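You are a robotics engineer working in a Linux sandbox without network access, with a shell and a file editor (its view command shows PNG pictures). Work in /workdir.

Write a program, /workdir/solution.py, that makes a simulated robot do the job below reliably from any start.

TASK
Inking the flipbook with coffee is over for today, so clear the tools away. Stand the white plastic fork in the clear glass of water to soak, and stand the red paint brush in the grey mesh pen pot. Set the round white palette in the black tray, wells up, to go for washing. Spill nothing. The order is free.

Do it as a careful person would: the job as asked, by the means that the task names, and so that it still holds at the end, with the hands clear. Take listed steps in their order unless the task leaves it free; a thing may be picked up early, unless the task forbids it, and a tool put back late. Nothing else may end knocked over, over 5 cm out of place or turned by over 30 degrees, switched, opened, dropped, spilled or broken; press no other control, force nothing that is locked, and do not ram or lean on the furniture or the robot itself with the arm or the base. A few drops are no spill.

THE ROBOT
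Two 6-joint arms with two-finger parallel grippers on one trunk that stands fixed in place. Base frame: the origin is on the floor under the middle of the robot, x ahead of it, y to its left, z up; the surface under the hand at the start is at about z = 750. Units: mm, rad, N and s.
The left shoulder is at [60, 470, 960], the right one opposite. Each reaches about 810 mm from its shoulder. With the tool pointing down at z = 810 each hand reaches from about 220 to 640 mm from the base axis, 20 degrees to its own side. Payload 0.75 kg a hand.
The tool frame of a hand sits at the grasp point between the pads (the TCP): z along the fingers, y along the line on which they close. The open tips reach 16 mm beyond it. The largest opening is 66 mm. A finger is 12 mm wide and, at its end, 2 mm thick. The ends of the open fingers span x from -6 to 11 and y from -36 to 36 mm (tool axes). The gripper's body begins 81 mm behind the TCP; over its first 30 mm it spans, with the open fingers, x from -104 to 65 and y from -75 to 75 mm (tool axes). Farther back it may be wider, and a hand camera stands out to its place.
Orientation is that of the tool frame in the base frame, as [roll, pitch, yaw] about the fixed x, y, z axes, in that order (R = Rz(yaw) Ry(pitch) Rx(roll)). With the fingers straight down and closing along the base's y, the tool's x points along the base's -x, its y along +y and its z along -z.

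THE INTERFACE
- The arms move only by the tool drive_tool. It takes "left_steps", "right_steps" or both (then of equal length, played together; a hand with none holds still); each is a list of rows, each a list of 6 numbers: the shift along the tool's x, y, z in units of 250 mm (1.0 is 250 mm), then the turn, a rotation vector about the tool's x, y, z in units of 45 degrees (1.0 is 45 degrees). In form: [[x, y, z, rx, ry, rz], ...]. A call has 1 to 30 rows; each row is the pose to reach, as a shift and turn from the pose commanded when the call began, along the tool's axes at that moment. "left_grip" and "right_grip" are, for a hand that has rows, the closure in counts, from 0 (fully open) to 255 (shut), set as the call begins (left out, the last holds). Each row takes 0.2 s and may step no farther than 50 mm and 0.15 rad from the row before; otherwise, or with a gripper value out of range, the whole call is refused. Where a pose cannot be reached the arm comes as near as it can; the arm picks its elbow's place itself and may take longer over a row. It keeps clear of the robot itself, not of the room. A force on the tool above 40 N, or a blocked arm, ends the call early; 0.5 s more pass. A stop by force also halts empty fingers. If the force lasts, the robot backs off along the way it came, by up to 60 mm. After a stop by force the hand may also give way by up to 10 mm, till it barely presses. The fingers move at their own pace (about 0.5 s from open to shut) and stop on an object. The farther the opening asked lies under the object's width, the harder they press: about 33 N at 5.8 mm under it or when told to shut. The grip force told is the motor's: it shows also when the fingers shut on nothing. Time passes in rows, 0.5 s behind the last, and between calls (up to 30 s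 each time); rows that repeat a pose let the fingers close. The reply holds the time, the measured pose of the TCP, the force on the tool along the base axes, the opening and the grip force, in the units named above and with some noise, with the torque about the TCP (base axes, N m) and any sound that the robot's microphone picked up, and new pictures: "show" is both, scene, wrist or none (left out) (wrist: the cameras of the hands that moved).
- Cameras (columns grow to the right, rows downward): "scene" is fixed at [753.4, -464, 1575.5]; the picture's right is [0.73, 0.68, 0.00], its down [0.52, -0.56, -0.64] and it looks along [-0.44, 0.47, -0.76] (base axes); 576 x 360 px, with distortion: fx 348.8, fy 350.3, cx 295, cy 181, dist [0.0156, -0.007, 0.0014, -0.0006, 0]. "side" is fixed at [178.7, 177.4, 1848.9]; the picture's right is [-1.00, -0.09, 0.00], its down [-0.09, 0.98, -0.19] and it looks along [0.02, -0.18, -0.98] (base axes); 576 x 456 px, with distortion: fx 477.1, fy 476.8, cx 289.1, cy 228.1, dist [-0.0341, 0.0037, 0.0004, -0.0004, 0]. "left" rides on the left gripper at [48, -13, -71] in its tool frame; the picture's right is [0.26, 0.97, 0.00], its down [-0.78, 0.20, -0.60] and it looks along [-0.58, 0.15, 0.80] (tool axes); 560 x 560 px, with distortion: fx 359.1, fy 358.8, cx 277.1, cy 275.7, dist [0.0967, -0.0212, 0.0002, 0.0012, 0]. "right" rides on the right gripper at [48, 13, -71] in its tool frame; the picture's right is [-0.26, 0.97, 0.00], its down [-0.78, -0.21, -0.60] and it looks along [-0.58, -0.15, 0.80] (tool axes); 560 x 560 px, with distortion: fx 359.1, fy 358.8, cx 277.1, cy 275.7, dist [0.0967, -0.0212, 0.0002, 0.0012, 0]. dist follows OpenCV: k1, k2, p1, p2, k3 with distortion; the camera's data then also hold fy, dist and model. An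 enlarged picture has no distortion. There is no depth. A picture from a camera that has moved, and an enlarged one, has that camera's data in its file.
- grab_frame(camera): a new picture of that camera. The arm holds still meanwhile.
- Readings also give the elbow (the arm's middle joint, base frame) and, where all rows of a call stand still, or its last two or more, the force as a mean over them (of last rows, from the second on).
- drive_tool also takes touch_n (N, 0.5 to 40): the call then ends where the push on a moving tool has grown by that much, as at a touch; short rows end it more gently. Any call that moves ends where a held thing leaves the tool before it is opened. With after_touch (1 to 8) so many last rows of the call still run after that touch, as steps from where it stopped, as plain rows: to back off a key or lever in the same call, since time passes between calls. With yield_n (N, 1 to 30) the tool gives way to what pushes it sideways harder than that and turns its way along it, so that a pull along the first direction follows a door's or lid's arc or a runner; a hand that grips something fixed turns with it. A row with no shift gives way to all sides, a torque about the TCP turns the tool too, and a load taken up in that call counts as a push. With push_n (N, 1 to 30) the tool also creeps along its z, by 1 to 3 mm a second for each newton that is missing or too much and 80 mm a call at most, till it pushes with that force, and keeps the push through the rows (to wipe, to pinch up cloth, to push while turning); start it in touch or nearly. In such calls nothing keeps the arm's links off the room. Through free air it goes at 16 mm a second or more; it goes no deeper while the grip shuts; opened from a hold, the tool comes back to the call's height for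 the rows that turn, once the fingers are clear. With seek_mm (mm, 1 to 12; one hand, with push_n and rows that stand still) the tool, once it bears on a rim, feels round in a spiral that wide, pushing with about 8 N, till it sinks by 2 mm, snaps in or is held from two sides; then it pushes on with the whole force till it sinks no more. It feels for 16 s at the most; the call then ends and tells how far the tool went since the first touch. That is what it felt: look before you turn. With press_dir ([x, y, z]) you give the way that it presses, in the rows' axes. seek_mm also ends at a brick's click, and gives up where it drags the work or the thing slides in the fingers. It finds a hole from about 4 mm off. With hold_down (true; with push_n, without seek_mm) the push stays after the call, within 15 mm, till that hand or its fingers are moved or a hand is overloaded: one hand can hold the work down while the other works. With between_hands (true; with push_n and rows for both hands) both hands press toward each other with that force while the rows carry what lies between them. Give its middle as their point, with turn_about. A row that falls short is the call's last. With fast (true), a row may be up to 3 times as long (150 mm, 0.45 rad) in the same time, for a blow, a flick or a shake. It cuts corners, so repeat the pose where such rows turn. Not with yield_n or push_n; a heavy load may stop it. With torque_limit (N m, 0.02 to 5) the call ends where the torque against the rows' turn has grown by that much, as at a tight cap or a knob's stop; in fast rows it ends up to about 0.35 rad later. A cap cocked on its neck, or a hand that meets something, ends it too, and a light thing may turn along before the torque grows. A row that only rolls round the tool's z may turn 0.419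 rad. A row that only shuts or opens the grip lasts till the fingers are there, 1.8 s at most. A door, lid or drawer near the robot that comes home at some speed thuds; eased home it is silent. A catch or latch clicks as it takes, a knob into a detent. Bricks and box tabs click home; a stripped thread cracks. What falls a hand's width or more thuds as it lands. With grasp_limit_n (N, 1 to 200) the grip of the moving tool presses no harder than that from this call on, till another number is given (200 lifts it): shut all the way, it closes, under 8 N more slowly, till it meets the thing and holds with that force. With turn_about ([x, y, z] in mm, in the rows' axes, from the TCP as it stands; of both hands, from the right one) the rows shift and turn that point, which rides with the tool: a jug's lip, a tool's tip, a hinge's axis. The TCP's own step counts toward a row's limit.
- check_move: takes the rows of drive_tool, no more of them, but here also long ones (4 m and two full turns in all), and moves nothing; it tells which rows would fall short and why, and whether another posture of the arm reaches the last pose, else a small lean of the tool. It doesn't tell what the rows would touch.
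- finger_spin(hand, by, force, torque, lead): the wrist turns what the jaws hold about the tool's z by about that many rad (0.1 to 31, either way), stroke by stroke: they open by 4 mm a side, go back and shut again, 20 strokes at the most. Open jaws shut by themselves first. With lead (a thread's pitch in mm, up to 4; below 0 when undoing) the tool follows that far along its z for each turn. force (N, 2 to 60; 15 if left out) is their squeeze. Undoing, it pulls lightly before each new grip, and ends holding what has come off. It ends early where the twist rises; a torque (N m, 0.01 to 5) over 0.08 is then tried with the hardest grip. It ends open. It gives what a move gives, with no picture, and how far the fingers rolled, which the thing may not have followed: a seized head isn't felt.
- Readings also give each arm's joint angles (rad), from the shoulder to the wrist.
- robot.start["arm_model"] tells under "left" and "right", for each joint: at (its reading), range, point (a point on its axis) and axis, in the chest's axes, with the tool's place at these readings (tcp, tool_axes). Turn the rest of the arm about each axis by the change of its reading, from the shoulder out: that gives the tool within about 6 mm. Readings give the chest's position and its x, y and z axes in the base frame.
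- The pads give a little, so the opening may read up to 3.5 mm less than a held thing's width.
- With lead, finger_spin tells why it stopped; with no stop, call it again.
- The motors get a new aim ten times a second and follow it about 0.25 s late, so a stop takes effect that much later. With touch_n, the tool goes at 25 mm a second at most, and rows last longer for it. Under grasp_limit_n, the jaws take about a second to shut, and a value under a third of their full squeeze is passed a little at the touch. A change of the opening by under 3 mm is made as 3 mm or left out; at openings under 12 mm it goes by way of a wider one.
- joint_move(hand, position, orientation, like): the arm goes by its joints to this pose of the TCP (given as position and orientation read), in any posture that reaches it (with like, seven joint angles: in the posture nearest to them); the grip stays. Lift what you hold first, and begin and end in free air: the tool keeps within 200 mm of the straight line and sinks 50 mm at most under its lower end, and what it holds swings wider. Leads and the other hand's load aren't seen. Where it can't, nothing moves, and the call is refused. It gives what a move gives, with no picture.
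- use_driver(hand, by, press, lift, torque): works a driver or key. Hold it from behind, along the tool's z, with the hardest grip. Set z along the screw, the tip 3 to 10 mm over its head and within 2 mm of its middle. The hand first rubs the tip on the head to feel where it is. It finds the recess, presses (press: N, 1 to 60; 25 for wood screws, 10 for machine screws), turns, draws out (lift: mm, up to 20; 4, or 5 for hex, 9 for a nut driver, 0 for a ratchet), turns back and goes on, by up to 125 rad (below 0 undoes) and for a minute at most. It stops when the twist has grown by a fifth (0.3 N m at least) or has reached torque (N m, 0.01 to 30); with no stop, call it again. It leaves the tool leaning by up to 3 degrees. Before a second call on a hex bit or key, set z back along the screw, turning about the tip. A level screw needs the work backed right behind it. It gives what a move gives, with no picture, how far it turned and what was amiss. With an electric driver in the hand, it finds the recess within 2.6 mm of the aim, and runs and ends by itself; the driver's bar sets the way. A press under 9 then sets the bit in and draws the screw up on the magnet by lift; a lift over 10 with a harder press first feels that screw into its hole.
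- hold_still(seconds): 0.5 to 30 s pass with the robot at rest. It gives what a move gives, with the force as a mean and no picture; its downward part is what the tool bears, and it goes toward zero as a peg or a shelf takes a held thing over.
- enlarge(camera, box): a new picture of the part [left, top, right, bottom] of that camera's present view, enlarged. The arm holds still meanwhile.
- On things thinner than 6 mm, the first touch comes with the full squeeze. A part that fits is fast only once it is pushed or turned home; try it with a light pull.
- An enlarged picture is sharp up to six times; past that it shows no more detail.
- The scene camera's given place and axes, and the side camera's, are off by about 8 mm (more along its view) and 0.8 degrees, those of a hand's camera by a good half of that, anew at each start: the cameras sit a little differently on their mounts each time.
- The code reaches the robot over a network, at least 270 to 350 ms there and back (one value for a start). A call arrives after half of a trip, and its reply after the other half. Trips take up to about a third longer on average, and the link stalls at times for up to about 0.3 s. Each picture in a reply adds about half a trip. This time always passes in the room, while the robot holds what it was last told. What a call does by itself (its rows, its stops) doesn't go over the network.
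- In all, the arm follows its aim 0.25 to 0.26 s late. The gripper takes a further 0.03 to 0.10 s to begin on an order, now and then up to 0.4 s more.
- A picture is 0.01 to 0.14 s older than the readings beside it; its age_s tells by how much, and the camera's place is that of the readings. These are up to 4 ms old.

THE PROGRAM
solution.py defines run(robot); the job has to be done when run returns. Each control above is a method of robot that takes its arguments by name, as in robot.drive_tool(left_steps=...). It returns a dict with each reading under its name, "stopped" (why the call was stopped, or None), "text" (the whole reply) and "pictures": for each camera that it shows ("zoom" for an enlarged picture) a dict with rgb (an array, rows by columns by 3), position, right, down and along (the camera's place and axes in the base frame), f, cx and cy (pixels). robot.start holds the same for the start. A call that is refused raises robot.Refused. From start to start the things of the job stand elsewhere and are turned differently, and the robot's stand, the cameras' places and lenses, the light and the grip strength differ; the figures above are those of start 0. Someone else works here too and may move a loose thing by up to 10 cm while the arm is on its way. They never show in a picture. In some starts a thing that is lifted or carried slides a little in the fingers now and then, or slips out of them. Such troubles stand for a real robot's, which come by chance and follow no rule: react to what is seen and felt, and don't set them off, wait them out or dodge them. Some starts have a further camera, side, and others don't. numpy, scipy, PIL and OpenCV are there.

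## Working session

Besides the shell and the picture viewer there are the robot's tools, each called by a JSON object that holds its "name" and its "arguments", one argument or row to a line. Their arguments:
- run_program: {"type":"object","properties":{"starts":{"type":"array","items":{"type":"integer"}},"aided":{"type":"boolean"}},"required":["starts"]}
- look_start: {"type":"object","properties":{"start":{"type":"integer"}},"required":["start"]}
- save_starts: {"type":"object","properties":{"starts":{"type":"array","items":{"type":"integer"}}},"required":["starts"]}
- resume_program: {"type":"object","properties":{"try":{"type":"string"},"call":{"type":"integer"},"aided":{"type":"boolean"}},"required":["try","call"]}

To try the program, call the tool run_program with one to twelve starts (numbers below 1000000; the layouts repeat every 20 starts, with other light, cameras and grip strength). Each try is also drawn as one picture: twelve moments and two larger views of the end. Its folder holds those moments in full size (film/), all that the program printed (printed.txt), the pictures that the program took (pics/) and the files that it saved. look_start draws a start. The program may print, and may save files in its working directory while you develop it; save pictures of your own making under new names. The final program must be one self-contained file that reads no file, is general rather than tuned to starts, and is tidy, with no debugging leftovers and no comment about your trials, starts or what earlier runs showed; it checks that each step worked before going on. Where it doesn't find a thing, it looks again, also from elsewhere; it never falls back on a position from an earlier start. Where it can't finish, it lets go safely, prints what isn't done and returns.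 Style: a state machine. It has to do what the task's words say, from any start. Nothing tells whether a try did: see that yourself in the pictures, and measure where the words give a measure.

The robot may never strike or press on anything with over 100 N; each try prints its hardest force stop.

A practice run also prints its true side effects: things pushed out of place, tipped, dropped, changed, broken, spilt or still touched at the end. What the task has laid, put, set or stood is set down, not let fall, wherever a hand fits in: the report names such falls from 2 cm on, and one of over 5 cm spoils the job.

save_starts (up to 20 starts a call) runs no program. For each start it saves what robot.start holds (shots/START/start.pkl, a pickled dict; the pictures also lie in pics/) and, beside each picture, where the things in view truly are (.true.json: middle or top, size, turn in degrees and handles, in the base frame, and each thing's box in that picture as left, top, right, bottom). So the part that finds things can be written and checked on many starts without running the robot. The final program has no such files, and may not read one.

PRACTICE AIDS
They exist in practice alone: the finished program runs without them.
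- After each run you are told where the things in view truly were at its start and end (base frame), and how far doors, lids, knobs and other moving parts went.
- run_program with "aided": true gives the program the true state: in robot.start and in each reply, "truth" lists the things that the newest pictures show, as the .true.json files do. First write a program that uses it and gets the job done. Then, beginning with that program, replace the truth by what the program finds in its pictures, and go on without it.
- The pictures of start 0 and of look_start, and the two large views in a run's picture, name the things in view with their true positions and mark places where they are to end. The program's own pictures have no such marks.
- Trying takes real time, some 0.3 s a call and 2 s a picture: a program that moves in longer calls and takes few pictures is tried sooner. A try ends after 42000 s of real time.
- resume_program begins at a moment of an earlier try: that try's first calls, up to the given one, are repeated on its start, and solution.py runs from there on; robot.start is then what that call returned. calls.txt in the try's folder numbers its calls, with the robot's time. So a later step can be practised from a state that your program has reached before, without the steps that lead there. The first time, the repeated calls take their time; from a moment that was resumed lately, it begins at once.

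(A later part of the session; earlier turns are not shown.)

{"name": "run_program", "arguments": {
  "starts": [160,161,162,163,164,165,166,167,168,169],
  "aided": false
}}

```text
start 160: the program ran to its end; ended at 678 s after 249 calls; force stops 0; side effects: none; picture: runs/035_start160/film.png
truly, at the start (base frame, mm): stained plastic fork middle [429.0, -185.0, 756.0], turned -94.0 degrees; rinsing glass middle [343.0, 46.0, 796.0], turned -55.0 degrees; paint palette middle [579.0, -25.0, 757.0], turned 91.0 degrees; card tray top [370.0, 260.0, 754.0], turned -90.0 degrees; paint brush middle [481.0, -248.0, 754.0], turned -81.0 degrees; pen pot middle [231.0, -105.0, 799.0], turned -78.0 degrees; card tray middle [370.0, 260.0, 782.0], turned -90.0 degrees; small coffee jug middle [560.0, -210.0, 790.0], turned -65.0 degrees; paper napkin middle [470.0, -350.0, 750.0], its own corners [[393.0, -300.0, 750.0], [420.0, -427.0, 750.0], [547.0, -400.0, 751.0], [520.0, -273.0, 751.0]], 100% lying open
truly, at the end (base frame, mm): stained plastic fork middle [360.0, 51.0, 820.0], turned 18.0 degrees; rinsing glass middle [343.0, 46.0, 796.0], turned -55.0 degrees; paint palette middle [396.0, 261.0, 761.0], turned 164.0 degrees; card tray top [370.0, 260.0, 754.0], turned -90.0 degrees; paint brush middle [212.0, -101.0, 830.0], turned -21.0 degrees; pen pot middle [231.0, -105.0, 799.0], turned -78.0 degrees; pencil middle [350.0, 612.0, 754.0], turned -90.0 degrees; card tray middle [370.0, 260.0, 783.0], turned -90.0 degrees; half-inked card middle [520.0, 500.0, 759.0], its own corners [[472.0, 576.0, 759.0], [472.0, 424.0, 759.0], [568.0, 424.0, 759.0], [568.0, 576.0, 759.0]], 100% lying open; paper napkin middle [470.0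, -350.0, 750.0], its own corners [[393.0, -300.0, 750.0], [420.0, -427.0, 750.0], [547.0, -400.0, 751.0], [520.0, -273.0, 751.0]], 100% lying open; light pad middle [525.0, 520.0, 754.0], turned -90.0 degrees; wrapped pack of cards middle [560.0, -490.0, 762.0], turned -10.0 degrees; eraser middle [470.0, 690.0, 755.0], turned -20.0 degrees
truly, parts that move: light pad power key slides from 0 (shut) to 2 (open) mm: -0 at the start, -0 to -0 on the way, -0 at the end; desk fan vanes turns from 0 (shut) to 180 (open) degrees: 0 at the start, 0 to 0 on the way, 0 at the end; desk fan speed dial turns from 0 (shut) to 120 (open) degrees: 0 at the start, 0 to 0 on the way, 0 at the end; dial turns from 0 (shut) to 355 (open) degrees: 0 at the start, 0 to 0 on the way, 0 at the end; key lamp switch turns from -8 (shut) to 8 (open) degrees: 8 at the start, 8 to 8 on the way, 8 at the end
The fork is in the glass.
The brush is in the pot.
The palette is in the tray.

start 161: the program ran to its end; ended at 786 s after 266 calls; force stops 0; side effects: none; picture: runs/035_start161/film.png
truly, at the start (base frame, mm): stained plastic fork middle [445.0, -106.0, 756.0], turned 101.0 degrees; rinsing glass middle [339.0, -135.0, 796.0], turned -80.0 degrees; paint palette middle [590.0, -54.0, 757.0], turned -90.0 degrees; card tray top [370.0, 160.0, 754.0], turned -90.0 degrees; paint brush middle [598.0, -201.0, 753.0], turned 0.0 degrees; pen pot middle [259.0, -245.0, 799.0], turned -77.0 degrees; card tray middle [370.0, 160.0, 782.0], turned -90.0 degrees; small coffee jug middle [560.0, -310.0, 790.0], turned -65.0 degrees; paper napkin middle [470.0, -450.0, 750.0], its own corners [[393.0, -400.0, 750.0], [420.0, -527.0, 750.0], [547.0, -500.0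, 751.0], [520.0, -373.0, 751.0]], 100% lying open; finished card middle [606.0, 137.0, 750.0], its own corners [[557.0, 213.0, 750.0], [558.0, 61.0, 750.0], [655.0, 62.0, 750.0], [653.0, 214.0, 750.0]], 100% lying open
truly, at the end (base frame, mm): stained plastic fork middle [354.0, -135.0, 822.0], turned 7.0 degrees; rinsing glass middle [339.0, -135.0, 796.0], turned -80.0 degrees; paint palette middle [348.0, 147.0, 761.0], turned -61.0 degrees; card tray top [370.0, 160.0, 754.0], turned -90.0 degrees; paint brush middle [246.0, -230.0, 830.0], turned -40.0 degrees; pen pot middle [259.0, -245.0, 799.0], turned -77.0 degrees; pencil middle [350.0, 512.0, 754.0], turned -90.0 degrees; paper napkin middle [470.0, -450.0, 750.0], its own corners [[393.0, -400.0, 750.0], [420.0, -527.0, 750.0], [547.0, -500.0, 751.0], [520.0, -373.0, 751.0]], 100% lying open; eraser middle [470.0, 590.0, 755.0], turned -20.0 degrees; half-inked card middle [520.0, 400.0, 759.0], its own corners [[472.0, 476.0, 759.0], [472.0, 324.0, 759.0], [568.0, 324.0, 759.0], [568.0, 476.0, 759.0]], 100% lying open; light pad middle [525.0, 420.0, 754.0], turned -90.0 degrees
truly, parts that move: light pad power key slides from 0 (shut) to 2 (open) mm: -0 at the start, -0 to -0 on the way, -0 at the end; desk fan vanes turns from 0 (shut) to 180 (open) degrees: 0 at the start, 0 to 0 on the way, 0 at the end; dial turns from 0 (shut) to 355 (open) degrees: 0 at the start, 0 to 0 on the way, 0 at the end; key lamp switch turns from -8 (shut) to 8 (open) degrees: 8 at the start, 8 to 8 on the way, 8 at the end; lens flap turns from 0 (shut) to 150 (open) degrees: 0 at the start, 0 to 0 on the way, 0 at the end; camera carriage slides from -160 (shut) to 40 (open) mm: -0.1 at the start, -0.1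 to -0.1 on the way, -0.1 at the end; desk fan speed dial turns from 0 (shut) to 120 (open) degrees: 0 at the start, 0 to 0 on the way, 0 at the end
In 'approach': the fork is not under the hand.
The fork is in the glass.
The brush is in the pot.
The palette is in the tray.

start 162: the program ran to its end; ended at 759 s after 270 calls; force stops 0; side effects: none; picture: runs/035_start162/film.png
truly, at the start (base frame, mm): stained plastic fork middle [492.0, 63.0, 756.0], turned 91.0 degrees; rinsing glass middle [327.0, 90.0, 796.0], turned 170.0 degrees; paint palette middle [640.0, 96.0, 757.0], turned -90.0 degrees; card tray top [420.0, 310.0, 754.0], turned -90.0 degrees; paint brush middle [450.0, -30.0, 753.0], turned 89.0 degrees; pen pot middle [325.0, -212.0, 799.0], turned -149.0 degrees; card tray middle [420.0, 310.0, 782.0], turned -90.0 degrees; finished card middle [656.0, 287.0, 750.0], its own corners [[607.0, 363.0, 750.0], [608.0, 211.0, 750.0], [705.0, 212.0, 750.0], [703.0, 364.0, 750.0]], 100% lying open; small coffee jug middle [610.0, -160.0, 790.0], turned -65.0 degrees; paper napkin middle [520.0, -300.0, 750.0], its own corners [[443.0, -250.0, 750.0], [470.0, -377.0, 750.0], [597.0, -350.0, 751.0], [570.0, -223.0, 751.0]], 100% lying open
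truly, at the end (base frame, mm): stained plastic fork middle [344.0, 93.0, 820.0], turned 9.0 degrees; rinsing glass middle [327.0, 90.0, 796.0], turned 170.0 degrees; paint palette middle [470.0, 309.0, 761.0], turned -99.0 degrees; card tray top [420.0, 310.0, 754.0], turned -90.0 degrees; paint brush middle [345.0, -210.0, 831.0], turned 170.0 degrees; pen pot middle [325.0, -212.0, 799.0], turned -149.0 degrees; card tray middle [420.0, 310.0, 783.0], turned -90.0 degrees; pencil middle [400.0, 662.0, 754.0], turned -90.0 degrees
truly, parts that move: desk fan vanes turns from 0 (shut) to 180 (open) degrees: 0 at the start, 0 to 0 on the way, 0 at the end; key lamp switch turns from -8 (shut) to 8 (open) degrees: 8 at the start, 8 to 8 on the way, 8 at the end; dial turns from 0 (shut) to 355 (open) degrees: 0 at the start, 0 to 0 on the way, 0 at the end; desk fan speed dial turns from 0 (shut) to 120 (open) degrees: 0 at the start, 0 to 0 on the way, 0 at the end; light pad power key slides from 0 (shut) to 2 (open) mm: -0 at the start, -0 to -0 on the way, -0 at the end
In 'grasp': the left arm stopped: stopped in row 7 (left hand): the held thing left the tool; the commanded pose is now the measured one.
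In 'approach': the fork is not under the hand.
The fork is in the glass.
The brush is in the pot.
The palette is in the tray.

start 163: the program ran to its end; ended at 666 s after 234 calls; force stops 0; side effects: none; picture: runs/035_start163/film.png
truly, at the start (base frame, mm): stained plastic fork middle [428.0, -76.0, 756.0], turned -96.0 degrees; rinsing glass middle [420.0, 62.0, 796.0], turned 14.0 degrees; paint palette middle [590.0, 45.0, 757.0], turned -90.0 degrees; card tray top [370.0, 260.0, 754.0], turned -90.0 degrees; paint brush middle [445.0, -263.0, 754.0], turned -114.0 degrees; pen pot middle [290.0, -240.0, 799.0], turned -93.0 degrees; small coffee jug middle [560.0, -210.0, 790.0], turned -65.0 degrees; paper napkin middle [470.0, -350.0, 750.0], its own corners [[393.0, -300.0, 750.0], [420.0, -427.0, 750.0], [547.0, -400.0, 751.0], [520.0, -273.0, 751.0]], 100% lying open; card tray middle [370.0, 260.0, 782.0], turned -90.0 degrees; wrapped pack of cards middle [560.0, -490.0, 762.0], turned -10.0 degrees; desk fan vanes middle [753.0, -458.0, 1015.0], turned to 0.0 degrees (shut 0.0, open 180.0)
truly, at the end (base frame, mm): stained plastic fork middle [435.0, 66.0, 822.0], turned 23.0 degrees; rinsing glass middle [420.0, 62.0, 796.0], turned 14.0 degrees; paint palette middle [396.0, 262.0, 761.0], turned -15.0 degrees; card tray top [370.0, 260.0, 754.0], turned -90.0 degrees; paint brush middle [293.0, -220.0, 831.0], turned -84.0 degrees; pen pot middle [290.0, -240.0, 799.0], turned -93.0 degrees; pencil middle [350.0, 612.0, 754.0], turned -90.0 degrees; card tray middle [370.0, 260.0, 783.0], turned -90.0 degrees; paper napkin middle [470.0, -350.0, 750.0], its own corners [[393.0, -300.0, 750.0], [420.0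, -427.0, 750.0], [547.0, -400.0, 751.0], [520.0, -273.0, 751.0]], 100% lying open; half-inked card middle [520.0, 500.0, 759.0], its own corners [[472.0, 576.0, 759.0], [472.0, 424.0, 759.0], [568.0, 424.0, 759.0], [568.0, 576.0, 759.0]], 100% lying open; light pad middle [525.0, 520.0, 754.0], turned -90.0 degrees; wrapped pack of cards middle [560.0, -490.0, 762.0], turned -10.0 degrees; eraser middle [470.0, 690.0, 755.0], turned -20.0 degrees
truly, parts that move: desk fan vanes turns from 0 (shut) to 180 (open) degrees: 0 at the start, 0 to 0 on the way, 0 at the end; light pad power key slides from 0 (shut) to 2 (open) mm: -0 at the start, -0 to -0 on the way, -0 at the end; key lamp switch turns from -8 (shut) to 8 (open) degrees: 8 at the start, 8 to 8 on the way, 8 at the end; dial turns from 0 (shut) to 355 (open) degrees: 0 at the start, 0 to 0 on the way, 0 at the end; desk fan speed dial turns from 0 (shut) to 120 (open) degrees: 0 at the start, 0 to 0 on the way, 0 at the end
In 'gauge': the right arm stopped: stopped in row 11 (right hand): the held thing left the tool; the commanded pose is now the measured one.
The fork is in the glass.
The brush is in the pot.
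The palette is in the tray.

start 164: the program ran to its end; ended at 600 s after 232 calls; force stops 0; side effects: none; picture: runs/035_start164/film.png
truly, at the start (base frame, mm): stained plastic fork middle [430.0, -126.0, 756.0], turned -90.0 degrees; rinsing glass middle [327.0, -38.0, 796.0], turned 36.0 degrees; paint palette middle [553.0, -57.0, 757.0], turned -77.0 degrees; card tray top [370.0, 210.0, 754.0], turned -90.0 degrees; paint brush middle [470.0, -263.0, 753.0], turned -90.0 degrees; pen pot middle [261.0, -216.0, 799.0], turned 118.0 degrees; card tray middle [370.0, 210.0, 782.0], turned -90.0 degrees; small coffee jug middle [560.0, -260.0, 790.0], turned -65.0 degrees
truly, at the end (base frame, mm): stained plastic fork middle [315.0, -25.0, 820.0], turned 129.0 degrees; rinsing glass middle [327.0, -38.0, 796.0], turned 36.0 degrees; paint palette middle [348.0, 208.0, 761.0], turned -154.0 degrees; card tray top [370.0, 210.0, 754.0], turned -90.0 degrees; paint brush middle [245.0, -206.0, 830.0], turned -32.0 degrees; pen pot middle [261.0, -216.0, 799.0], turned 118.0 degrees; pencil middle [350.0, 562.0, 754.0], turned -90.0 degrees; paper napkin middle [470.0, -400.0, 750.0], its own corners [[393.0, -350.0, 750.0], [420.0, -477.0, 750.0], [547.0, -450.0, 751.0], [520.0, -323.0, 751.0]], 100% lying open; half-inked card middle [520.0, 450.0, 759.0], its own corners [[472.0, 526.0, 759.0], [472.0, 374.0, 759.0], [568.0, 374.0, 759.0], [568.0, 526.0, 759.0]], 100% lying open; light pad middle [525.0, 470.0, 754.0], turned -90.0 degrees; card tray middle [370.0, 210.0, 783.0], turned -90.0 degrees; wrapped pack of cards middle [560.0, -540.0, 762.0], turned -10.0 degrees
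truly, parts that move: light pad power key slides from 0 (shut) to 2 (open) mm: -0 at the start, -0 to -0 on the way, -0 at the end; desk fan vanes turns from 0 (shut) to 180 (open) degrees: 0 at the start, 0 to 0 on the way, 0 at the end; dial turns from 0 (shut) to 355 (open) degrees: 0 at the start, 0 to 0 on the way, 0 at the end; desk fan speed dial turns from 0 (shut) to 120 (open) degrees: 0 at the start, 0 to 0 on the way, 0 at the end
The fork is in the glass.
The brush is in the pot.
The palette is in the tray.

start 165: the program ran to its end; ended at 611 s after 218 calls; force stops 0; side effects: none; picture: runs/035_start165/film.png
truly, at the start (base frame, mm): stained plastic fork middle [480.0, 187.0, 756.0], turned 110.0 degrees; rinsing glass middle [341.0, 173.0, 796.0], turned -121.0 degrees; paint palette middle [624.0, 172.0, 757.0], turned 82.0 degrees; card tray top [420.0, 410.0, 754.0], turned -90.0 degrees; paint brush middle [491.0, -110.0, 754.0], turned -63.0 degrees; pen pot middle [259.0, -32.0, 799.0], turned 171.0 degrees; small coffee jug middle [610.0, -60.0, 790.0], turned -65.0 degrees; paper napkin middle [520.0, -200.0, 750.0], its own corners [[443.0, -150.0, 750.0], [470.0, -277.0, 750.0], [597.0, -250.0, 751.0], [570.0, -123.0, 751.0]], 100% lying open; card tray middle [420.0, 410.0, 782.0], turned -90.0 degrees
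truly, at the end (base frame, mm): stained plastic fork middle [355.0, 185.0, 820.0], turned 41.0 degrees; rinsing glass middle [341.0, 173.0, 796.0], turned -121.0 degrees; paint palette middle [471.0, 411.0, 761.0], turned 78.0 degrees; card tray top [420.0, 410.0, 754.0], turned -90.0 degrees; paint brush middle [252.0, -14.0, 830.0], turned -70.0 degrees; pen pot middle [259.0, -32.0, 799.0], turned 171.0 degrees; card tray middle [420.0, 410.0, 783.0], turned -90.0 degrees; mug middle [570.0, -700.0, 957.0], turned 110.0 degrees
truly, parts that move: desk fan vanes turns from 0 (shut) to 180 (open) degrees: 0 at the start, 0 to 0 on the way, 0 at the end; desk fan speed dial turns from 0 (shut) to 120 (open) degrees: 0 at the start, 0 to 0 on the way, 0 at the end; key lamp switch turns from -8 (shut) to 8 (open) degrees: 8 at the start, 8 to 8 on the way, 8 at the end; dial turns from 0 (shut) to 355 (open) degrees: 0 at the start, 0 to 0 on the way, 0 at the end; light pad power key slides from 0 (shut) to 2 (open) mm: -0 at the start, -0 to -0 on the way, -0 at the end
The fork is in the glass.
The brush is in the pot.
The palette is in the tray.

start 166: the program ran to its end; ended at 645 s after 226 calls; force stops 0; side effects: none; picture: runs/035_start166/film.png
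truly, at the start (base frame, mm): stained plastic fork middle [505.0, 40.0, 756.0], turned -86.0 degrees; rinsing glass middle [234.0, 107.0, 796.0], turned 107.0 degrees; paint palette middle [634.0, 79.0, 757.0], turned -82.0 degrees; card tray top [420.0, 310.0, 754.0], turned -90.0 degrees; paint brush middle [453.0, -104.0, 753.0], turned -102.0 degrees; pen pot middle [238.0, -35.0, 799.0], turned -170.0 degrees; card tray middle [420.0, 310.0, 782.0], turned -90.0 degrees; small coffee jug middle [610.0, -160.0, 790.0], turned -65.0 degrees; paper napkin middle [520.0, -300.0, 750.0], its own corners [[443.0, -250.0, 750.0], [470.0, -377.0, 750.0], [597.0, -350.0, 751.0], [570.0, -223.0, 751.0]], 100% lying open; finished card middle [656.0, 287.0, 750.0], its own corners [[607.0, 363.0, 750.0], [608.0, 211.0, 750.0], [705.0, 211.0, 750.0], [703.0, 364.0, 750.0]], 100% lying open
truly, at the end (base frame, mm): stained plastic fork middle [249.0, 117.0, 820.0], turned 31.0 degrees; rinsing glass middle [234.0, 107.0, 796.0], turned 107.0 degrees; paint palette middle [471.0, 295.0, 761.0], turned -114.0 degrees; card tray top [420.0, 310.0, 754.0], turned -90.0 degrees; paint brush middle [219.0, -31.0, 831.0], turned -25.0 degrees; pen pot middle [238.0, -35.0, 799.0], turned -170.0 degrees; card tray middle [420.0, 310.0, 783.0], turned -90.0 degrees; pencil middle [400.0, 662.0, 754.0], turned -90.0 degrees
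truly, parts that move: desk fan vanes turns from 0 (shut) to 180 (open) degrees: 0 at the start, 0 to 0 on the way, 0 at the end; desk fan speed dial turns from 0 (shut) to 120 (open) degrees: 0 at the start, 0 to 0 on the way, 0 at the end; key lamp switch turns from -8 (shut) to 8 (open) degrees: 8 at the start, 8 to 8 on the way, 8 at the end; dial turns from 0 (shut) to 355 (open) degrees: 0 at the start, 0 to 0 on the way, 0 at the end; light pad power key slides from 0 (shut) to 2 (open) mm: -0 at the start, -0 to -0 on the way, -0 at the end
The fork is in the glass.
The brush is in the pot.
The palette is in the tray.

start 167: the program ran to its end; ended at 642 s after 228 calls; force stops 0; side effects: none; picture: runs/035_start167/film.png
truly, at the start (base frame, mm): stained plastic fork middle [395.0, -7.0, 756.0], turned -95.0 degrees; rinsing glass middle [293.0, -52.0, 796.0], turned -131.0 degrees; paint palette middle [566.0, -34.0, 757.0], turned -164.0 degrees; card tray top [370.0, 260.0, 754.0], turned -90.0 degrees; paint brush middle [422.0, -270.0, 754.0], turned -83.0 degrees; pen pot middle [264.0, -168.0, 799.0], turned 80.0 degrees; card tray middle [370.0, 260.0, 782.0], turned -90.0 degrees; finished card middle [606.0, 237.0, 750.0], its own corners [[557.0, 313.0, 750.0], [558.0, 161.0, 750.0], [655.0, 162.0, 750.0], [653.0, 314.0, 750.0]], 100% lying open; small coffee jug middle [560.0, -210.0, 790.0], turned -65.0 degrees; paper napkin middle [470.0, -350.0, 750.0], its own corners [[393.0, -300.0, 750.0], [420.0, -427.0, 750.0], [547.0, -400.0, 751.0], [520.0, -273.0, 751.0]], 100% lying open
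truly, at the end (base frame, mm): stained plastic fork middle [311.0, -57.0, 820.0], turned -21.0 degrees; rinsing glass middle [293.0, -52.0, 796.0], turned -131.0 degrees; paint palette middle [419.0, 263.0, 761.0], turned 179.0 degrees; card tray top [370.0, 260.0, 754.0], turned -90.0 degrees; paint brush middle [280.0, -180.0, 830.0], turned 133.0 degrees; pen pot middle [264.0, -168.0, 799.0], turned 80.0 degrees; pencil middle [350.0, 612.0, 754.0], turned -90.0 degrees; card tray middle [370.0, 260.0, 783.0], turned -90.0 degrees; paper napkin middle [470.0, -350.0, 750.0], its own corners [[393.0, -300.0, 750.0], [420.0, -427.0, 750.0], [547.0, -400.0, 751.0], [520.0, -273.0, 751.0]], 100% lying open; half-inked card middle [520.0, 500.0, 759.0], its own corners [[472.0, 576.0, 759.0], [472.0, 424.0, 759.0], [568.0, 424.0, 759.0], [568.0, 576.0, 759.0]], 100% lying open; light pad middle [525.0, 520.0, 754.0], turned -90.0 degrees; wrapped pack of cards middle [560.0, -490.0, 762.0], turned -10.0 degrees; eraser middle [470.0, 690.0, 755.0], turned -20.0 degrees
truly, parts that move: light pad power key slides from 0 (shut) to 2 (open) mm: -0 at the start, -0 to -0 on the way, -0 at the end; desk fan vanes turns from 0 (shut) to 180 (open) degrees: 0 at the start, 0 to 0 on the way, 0 at the end; desk fan speed dial turns from 0 (shut) to 120 (open) degrees: 0 at the start, 0 to 0 on the way, 0 at the end; key lamp switch turns from -8 (shut) to 8 (open) degrees: 8 at the start, 8 to 8 on the way, 8 at the end; dial turns from 0 (shut) to 355 (open) degrees: 0 at the start, 0 to 0 on the way, 0 at the end
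In 'approach': the palette is not under the hand.
The fork is in the glass.
The brush is in the pot.
The palette is in the tray.

start 168: the program ran to its end; ended at 641 s after 227 calls; force stops 0; side effects: none; picture: runs/035_start168/film.png
truly, at the start (base frame, mm): stained plastic fork middle [446.0, 8.0, 756.0], turned 101.0 degrees; rinsing glass middle [295.0, 30.0, 796.0], turned -130.0 degrees; paint palette middle [579.0, 25.0, 757.0], turned 99.0 degrees; card tray top [370.0, 260.0, 754.0], turned -90.0 degrees; paint brush middle [393.0, -239.0, 753.0], turned 172.0 degrees; pen pot middle [371.0, -146.0, 799.0], turned 107.0 degrees; small coffee jug middle [560.0, -210.0, 790.0], turned -65.0 degrees; card tray middle [370.0, 260.0, 782.0], turned -90.0 degrees; paper napkin middle [470.0, -350.0, 750.0], its own corners [[393.0, -300.0, 750.0], [420.0, -427.0, 750.0], [547.0, -400.0, 751.0], [520.0, -273.0, 751.0]], 100% lying open
truly, at the end (base frame, mm): stained plastic fork middle [280.0, 21.0, 820.0], turned -149.0 degrees; rinsing glass middle [295.0, 30.0, 796.0], turned -130.0 degrees; paint palette middle [418.0, 248.0, 761.0], turned 78.0 degrees; card tray top [370.0, 260.0, 754.0], turned -90.0 degrees; paint brush middle [388.0, -154.0, 830.0], turned 161.0 degrees; pen pot middle [371.0, -146.0, 799.0], turned 107.0 degrees; pencil middle [350.0, 612.0, 754.0], turned -90.0 degrees; card tray middle [370.0, 260.0, 783.0], turned -90.0 degrees; paper napkin middle [470.0, -350.0, 750.0], its own corners [[393.0, -300.0, 750.0], [420.0, -427.0, 750.0], [547.0, -400.0, 751.0], [520.0, -273.0, 751.0]], 100% lying open; half-inked card middle [520.0, 500.0, 759.0], its own corners [[472.0, 576.0,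 759.0], [472.0, 424.0, 759.0], [568.0, 424.0, 759.0], [568.0, 576.0, 759.0]], 100% lying open; light pad middle [525.0, 520.0, 754.0], turned -90.0 degrees; wrapped pack of cards middle [560.0, -490.0, 762.0], turned -10.0 degrees
truly, parts that move: light pad power key slides from 0 (shut) to 2 (open) mm: -0 at the start, -0 to -0 on the way, -0 at the end; desk fan vanes turns from 0 (shut) to 180 (open) degrees: 0 at the start, 0 to 0 on the way, 0 at the end; desk fan speed dial turns from 0 (shut) to 120 (open) degrees: 0 at the start, 0 to 0 on the way, 0 at the end; key lamp switch turns from -8 (shut) to 8 (open) degrees: 8 at the start, 8 to 8 on the way, 8 at the end; dial turns from 0 (shut) to 355 (open) degrees: 0 at the start, 0 to 0 on the way, 0 at the end
The fork is in the glass.
The brush is in the pot.
The palette is in the tray.

start 169: the program ran to its end; ended at 805 s after 282 calls; force stops 0; side effects: none; picture: runs/035_start169/film.png
truly, at the start (base frame, mm): stained plastic fork middle [425.0, 33.0, 756.0], turned 93.0 degrees; rinsing glass middle [333.0, 10.0, 796.0], turned -71.0 degrees; paint palette middle [549.0, 15.0, 757.0], turned 89.0 degrees; card tray top [370.0, 260.0, 754.0], turned -90.0 degrees; paint brush middle [440.0, -276.0, 754.0], turned -127.0 degrees; pen pot middle [250.0, -194.0, 799.0], turned -61.0 degrees; card tray middle [370.0, 260.0, 782.0], turned -90.0 degrees; small coffee jug middle [560.0, -210.0, 790.0], turned -65.0 degrees; paper napkin middle [470.0, -350.0, 750.0], its own corners [[393.0, -300.0, 750.0], [420.0, -427.0, 750.0], [547.0, -400.0, 751.0], [520.0, -273.0, 751.0]], 100% lying open; finished card middle [606.0, 237.0, 750.0], its own corners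 [[557.0, 313.0, 750.0], [558.0, 161.0, 750.0], [655.0, 162.0, 750.0], [653.0, 314.0, 750.0]], 100% lying open
truly, at the end (base frame, mm): stained plastic fork middle [318.0, 0.0, 820.0], turned -141.0 degrees; rinsing glass middle [333.0, 10.0, 796.0], turned -71.0 degrees; paint palette middle [403.0, 257.0, 761.0], turned -157.0 degrees; card tray top [370.0, 260.0, 754.0], turned -90.0 degrees; paint brush middle [237.0, -181.0, 830.0], turned -56.0 degrees; pen pot middle [250.0, -194.0, 799.0], turned -61.0 degrees; pencil middle [350.0, 612.0, 754.0], turned -90.0 degrees; card tray middle [370.0, 260.0, 783.0], turned -90.0 degrees; paper napkin middle [470.0, -350.0, 750.0], its own corners [[393.0, -300.0, 750.0], [420.0, -427.0, 750.0], [547.0, -400.0, 751.0], [520.0, -273.0, 751.0]], 100% lying open; half-inked card middle [520.0, 500.0, 759.0], its own corners [[472.0, 576.0, 759.0], [472.0, 424.0, 759.0], [568.0, 424.0, 759.0], [568.0, 576.0, 759.0]], 100% lying open; light pad middle [525.0, 520.0, 754.0], turned -90.0 degrees; wrapped pack of cards middle [560.0, -490.0, 762.0], turned -10.0 degrees; eraser middle [470.0, 690.0, 755.0], turned -20.0 degrees
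truly, parts that move: light pad power key slides from 0 (shut) to 2 (open) mm: -0 at the start, -0 to -0 on the way, -0 at the end; desk fan vanes turns from 0 (shut) to 180 (open) degrees: 0 at the start, 0 to 0 on the way, 0 at the end; key lamp switch turns from -8 (shut) to 8 (open) degrees: 8 at the start, 8 to 8 on the way, 8 at the end; dial turns from 0 (shut) to 355 (open) degrees: 0 at the start, 0 to 0 on the way, 0 at the end; desk fan speed dial turns from 0 (shut) to 120 (open) degrees: 0 at the start, 0 to 0 on the way, 0 at the end
In 'approach': the palette is not under the hand.
The fork is in the glass.
The brush is in the pot.
The palette is in the tray.
```

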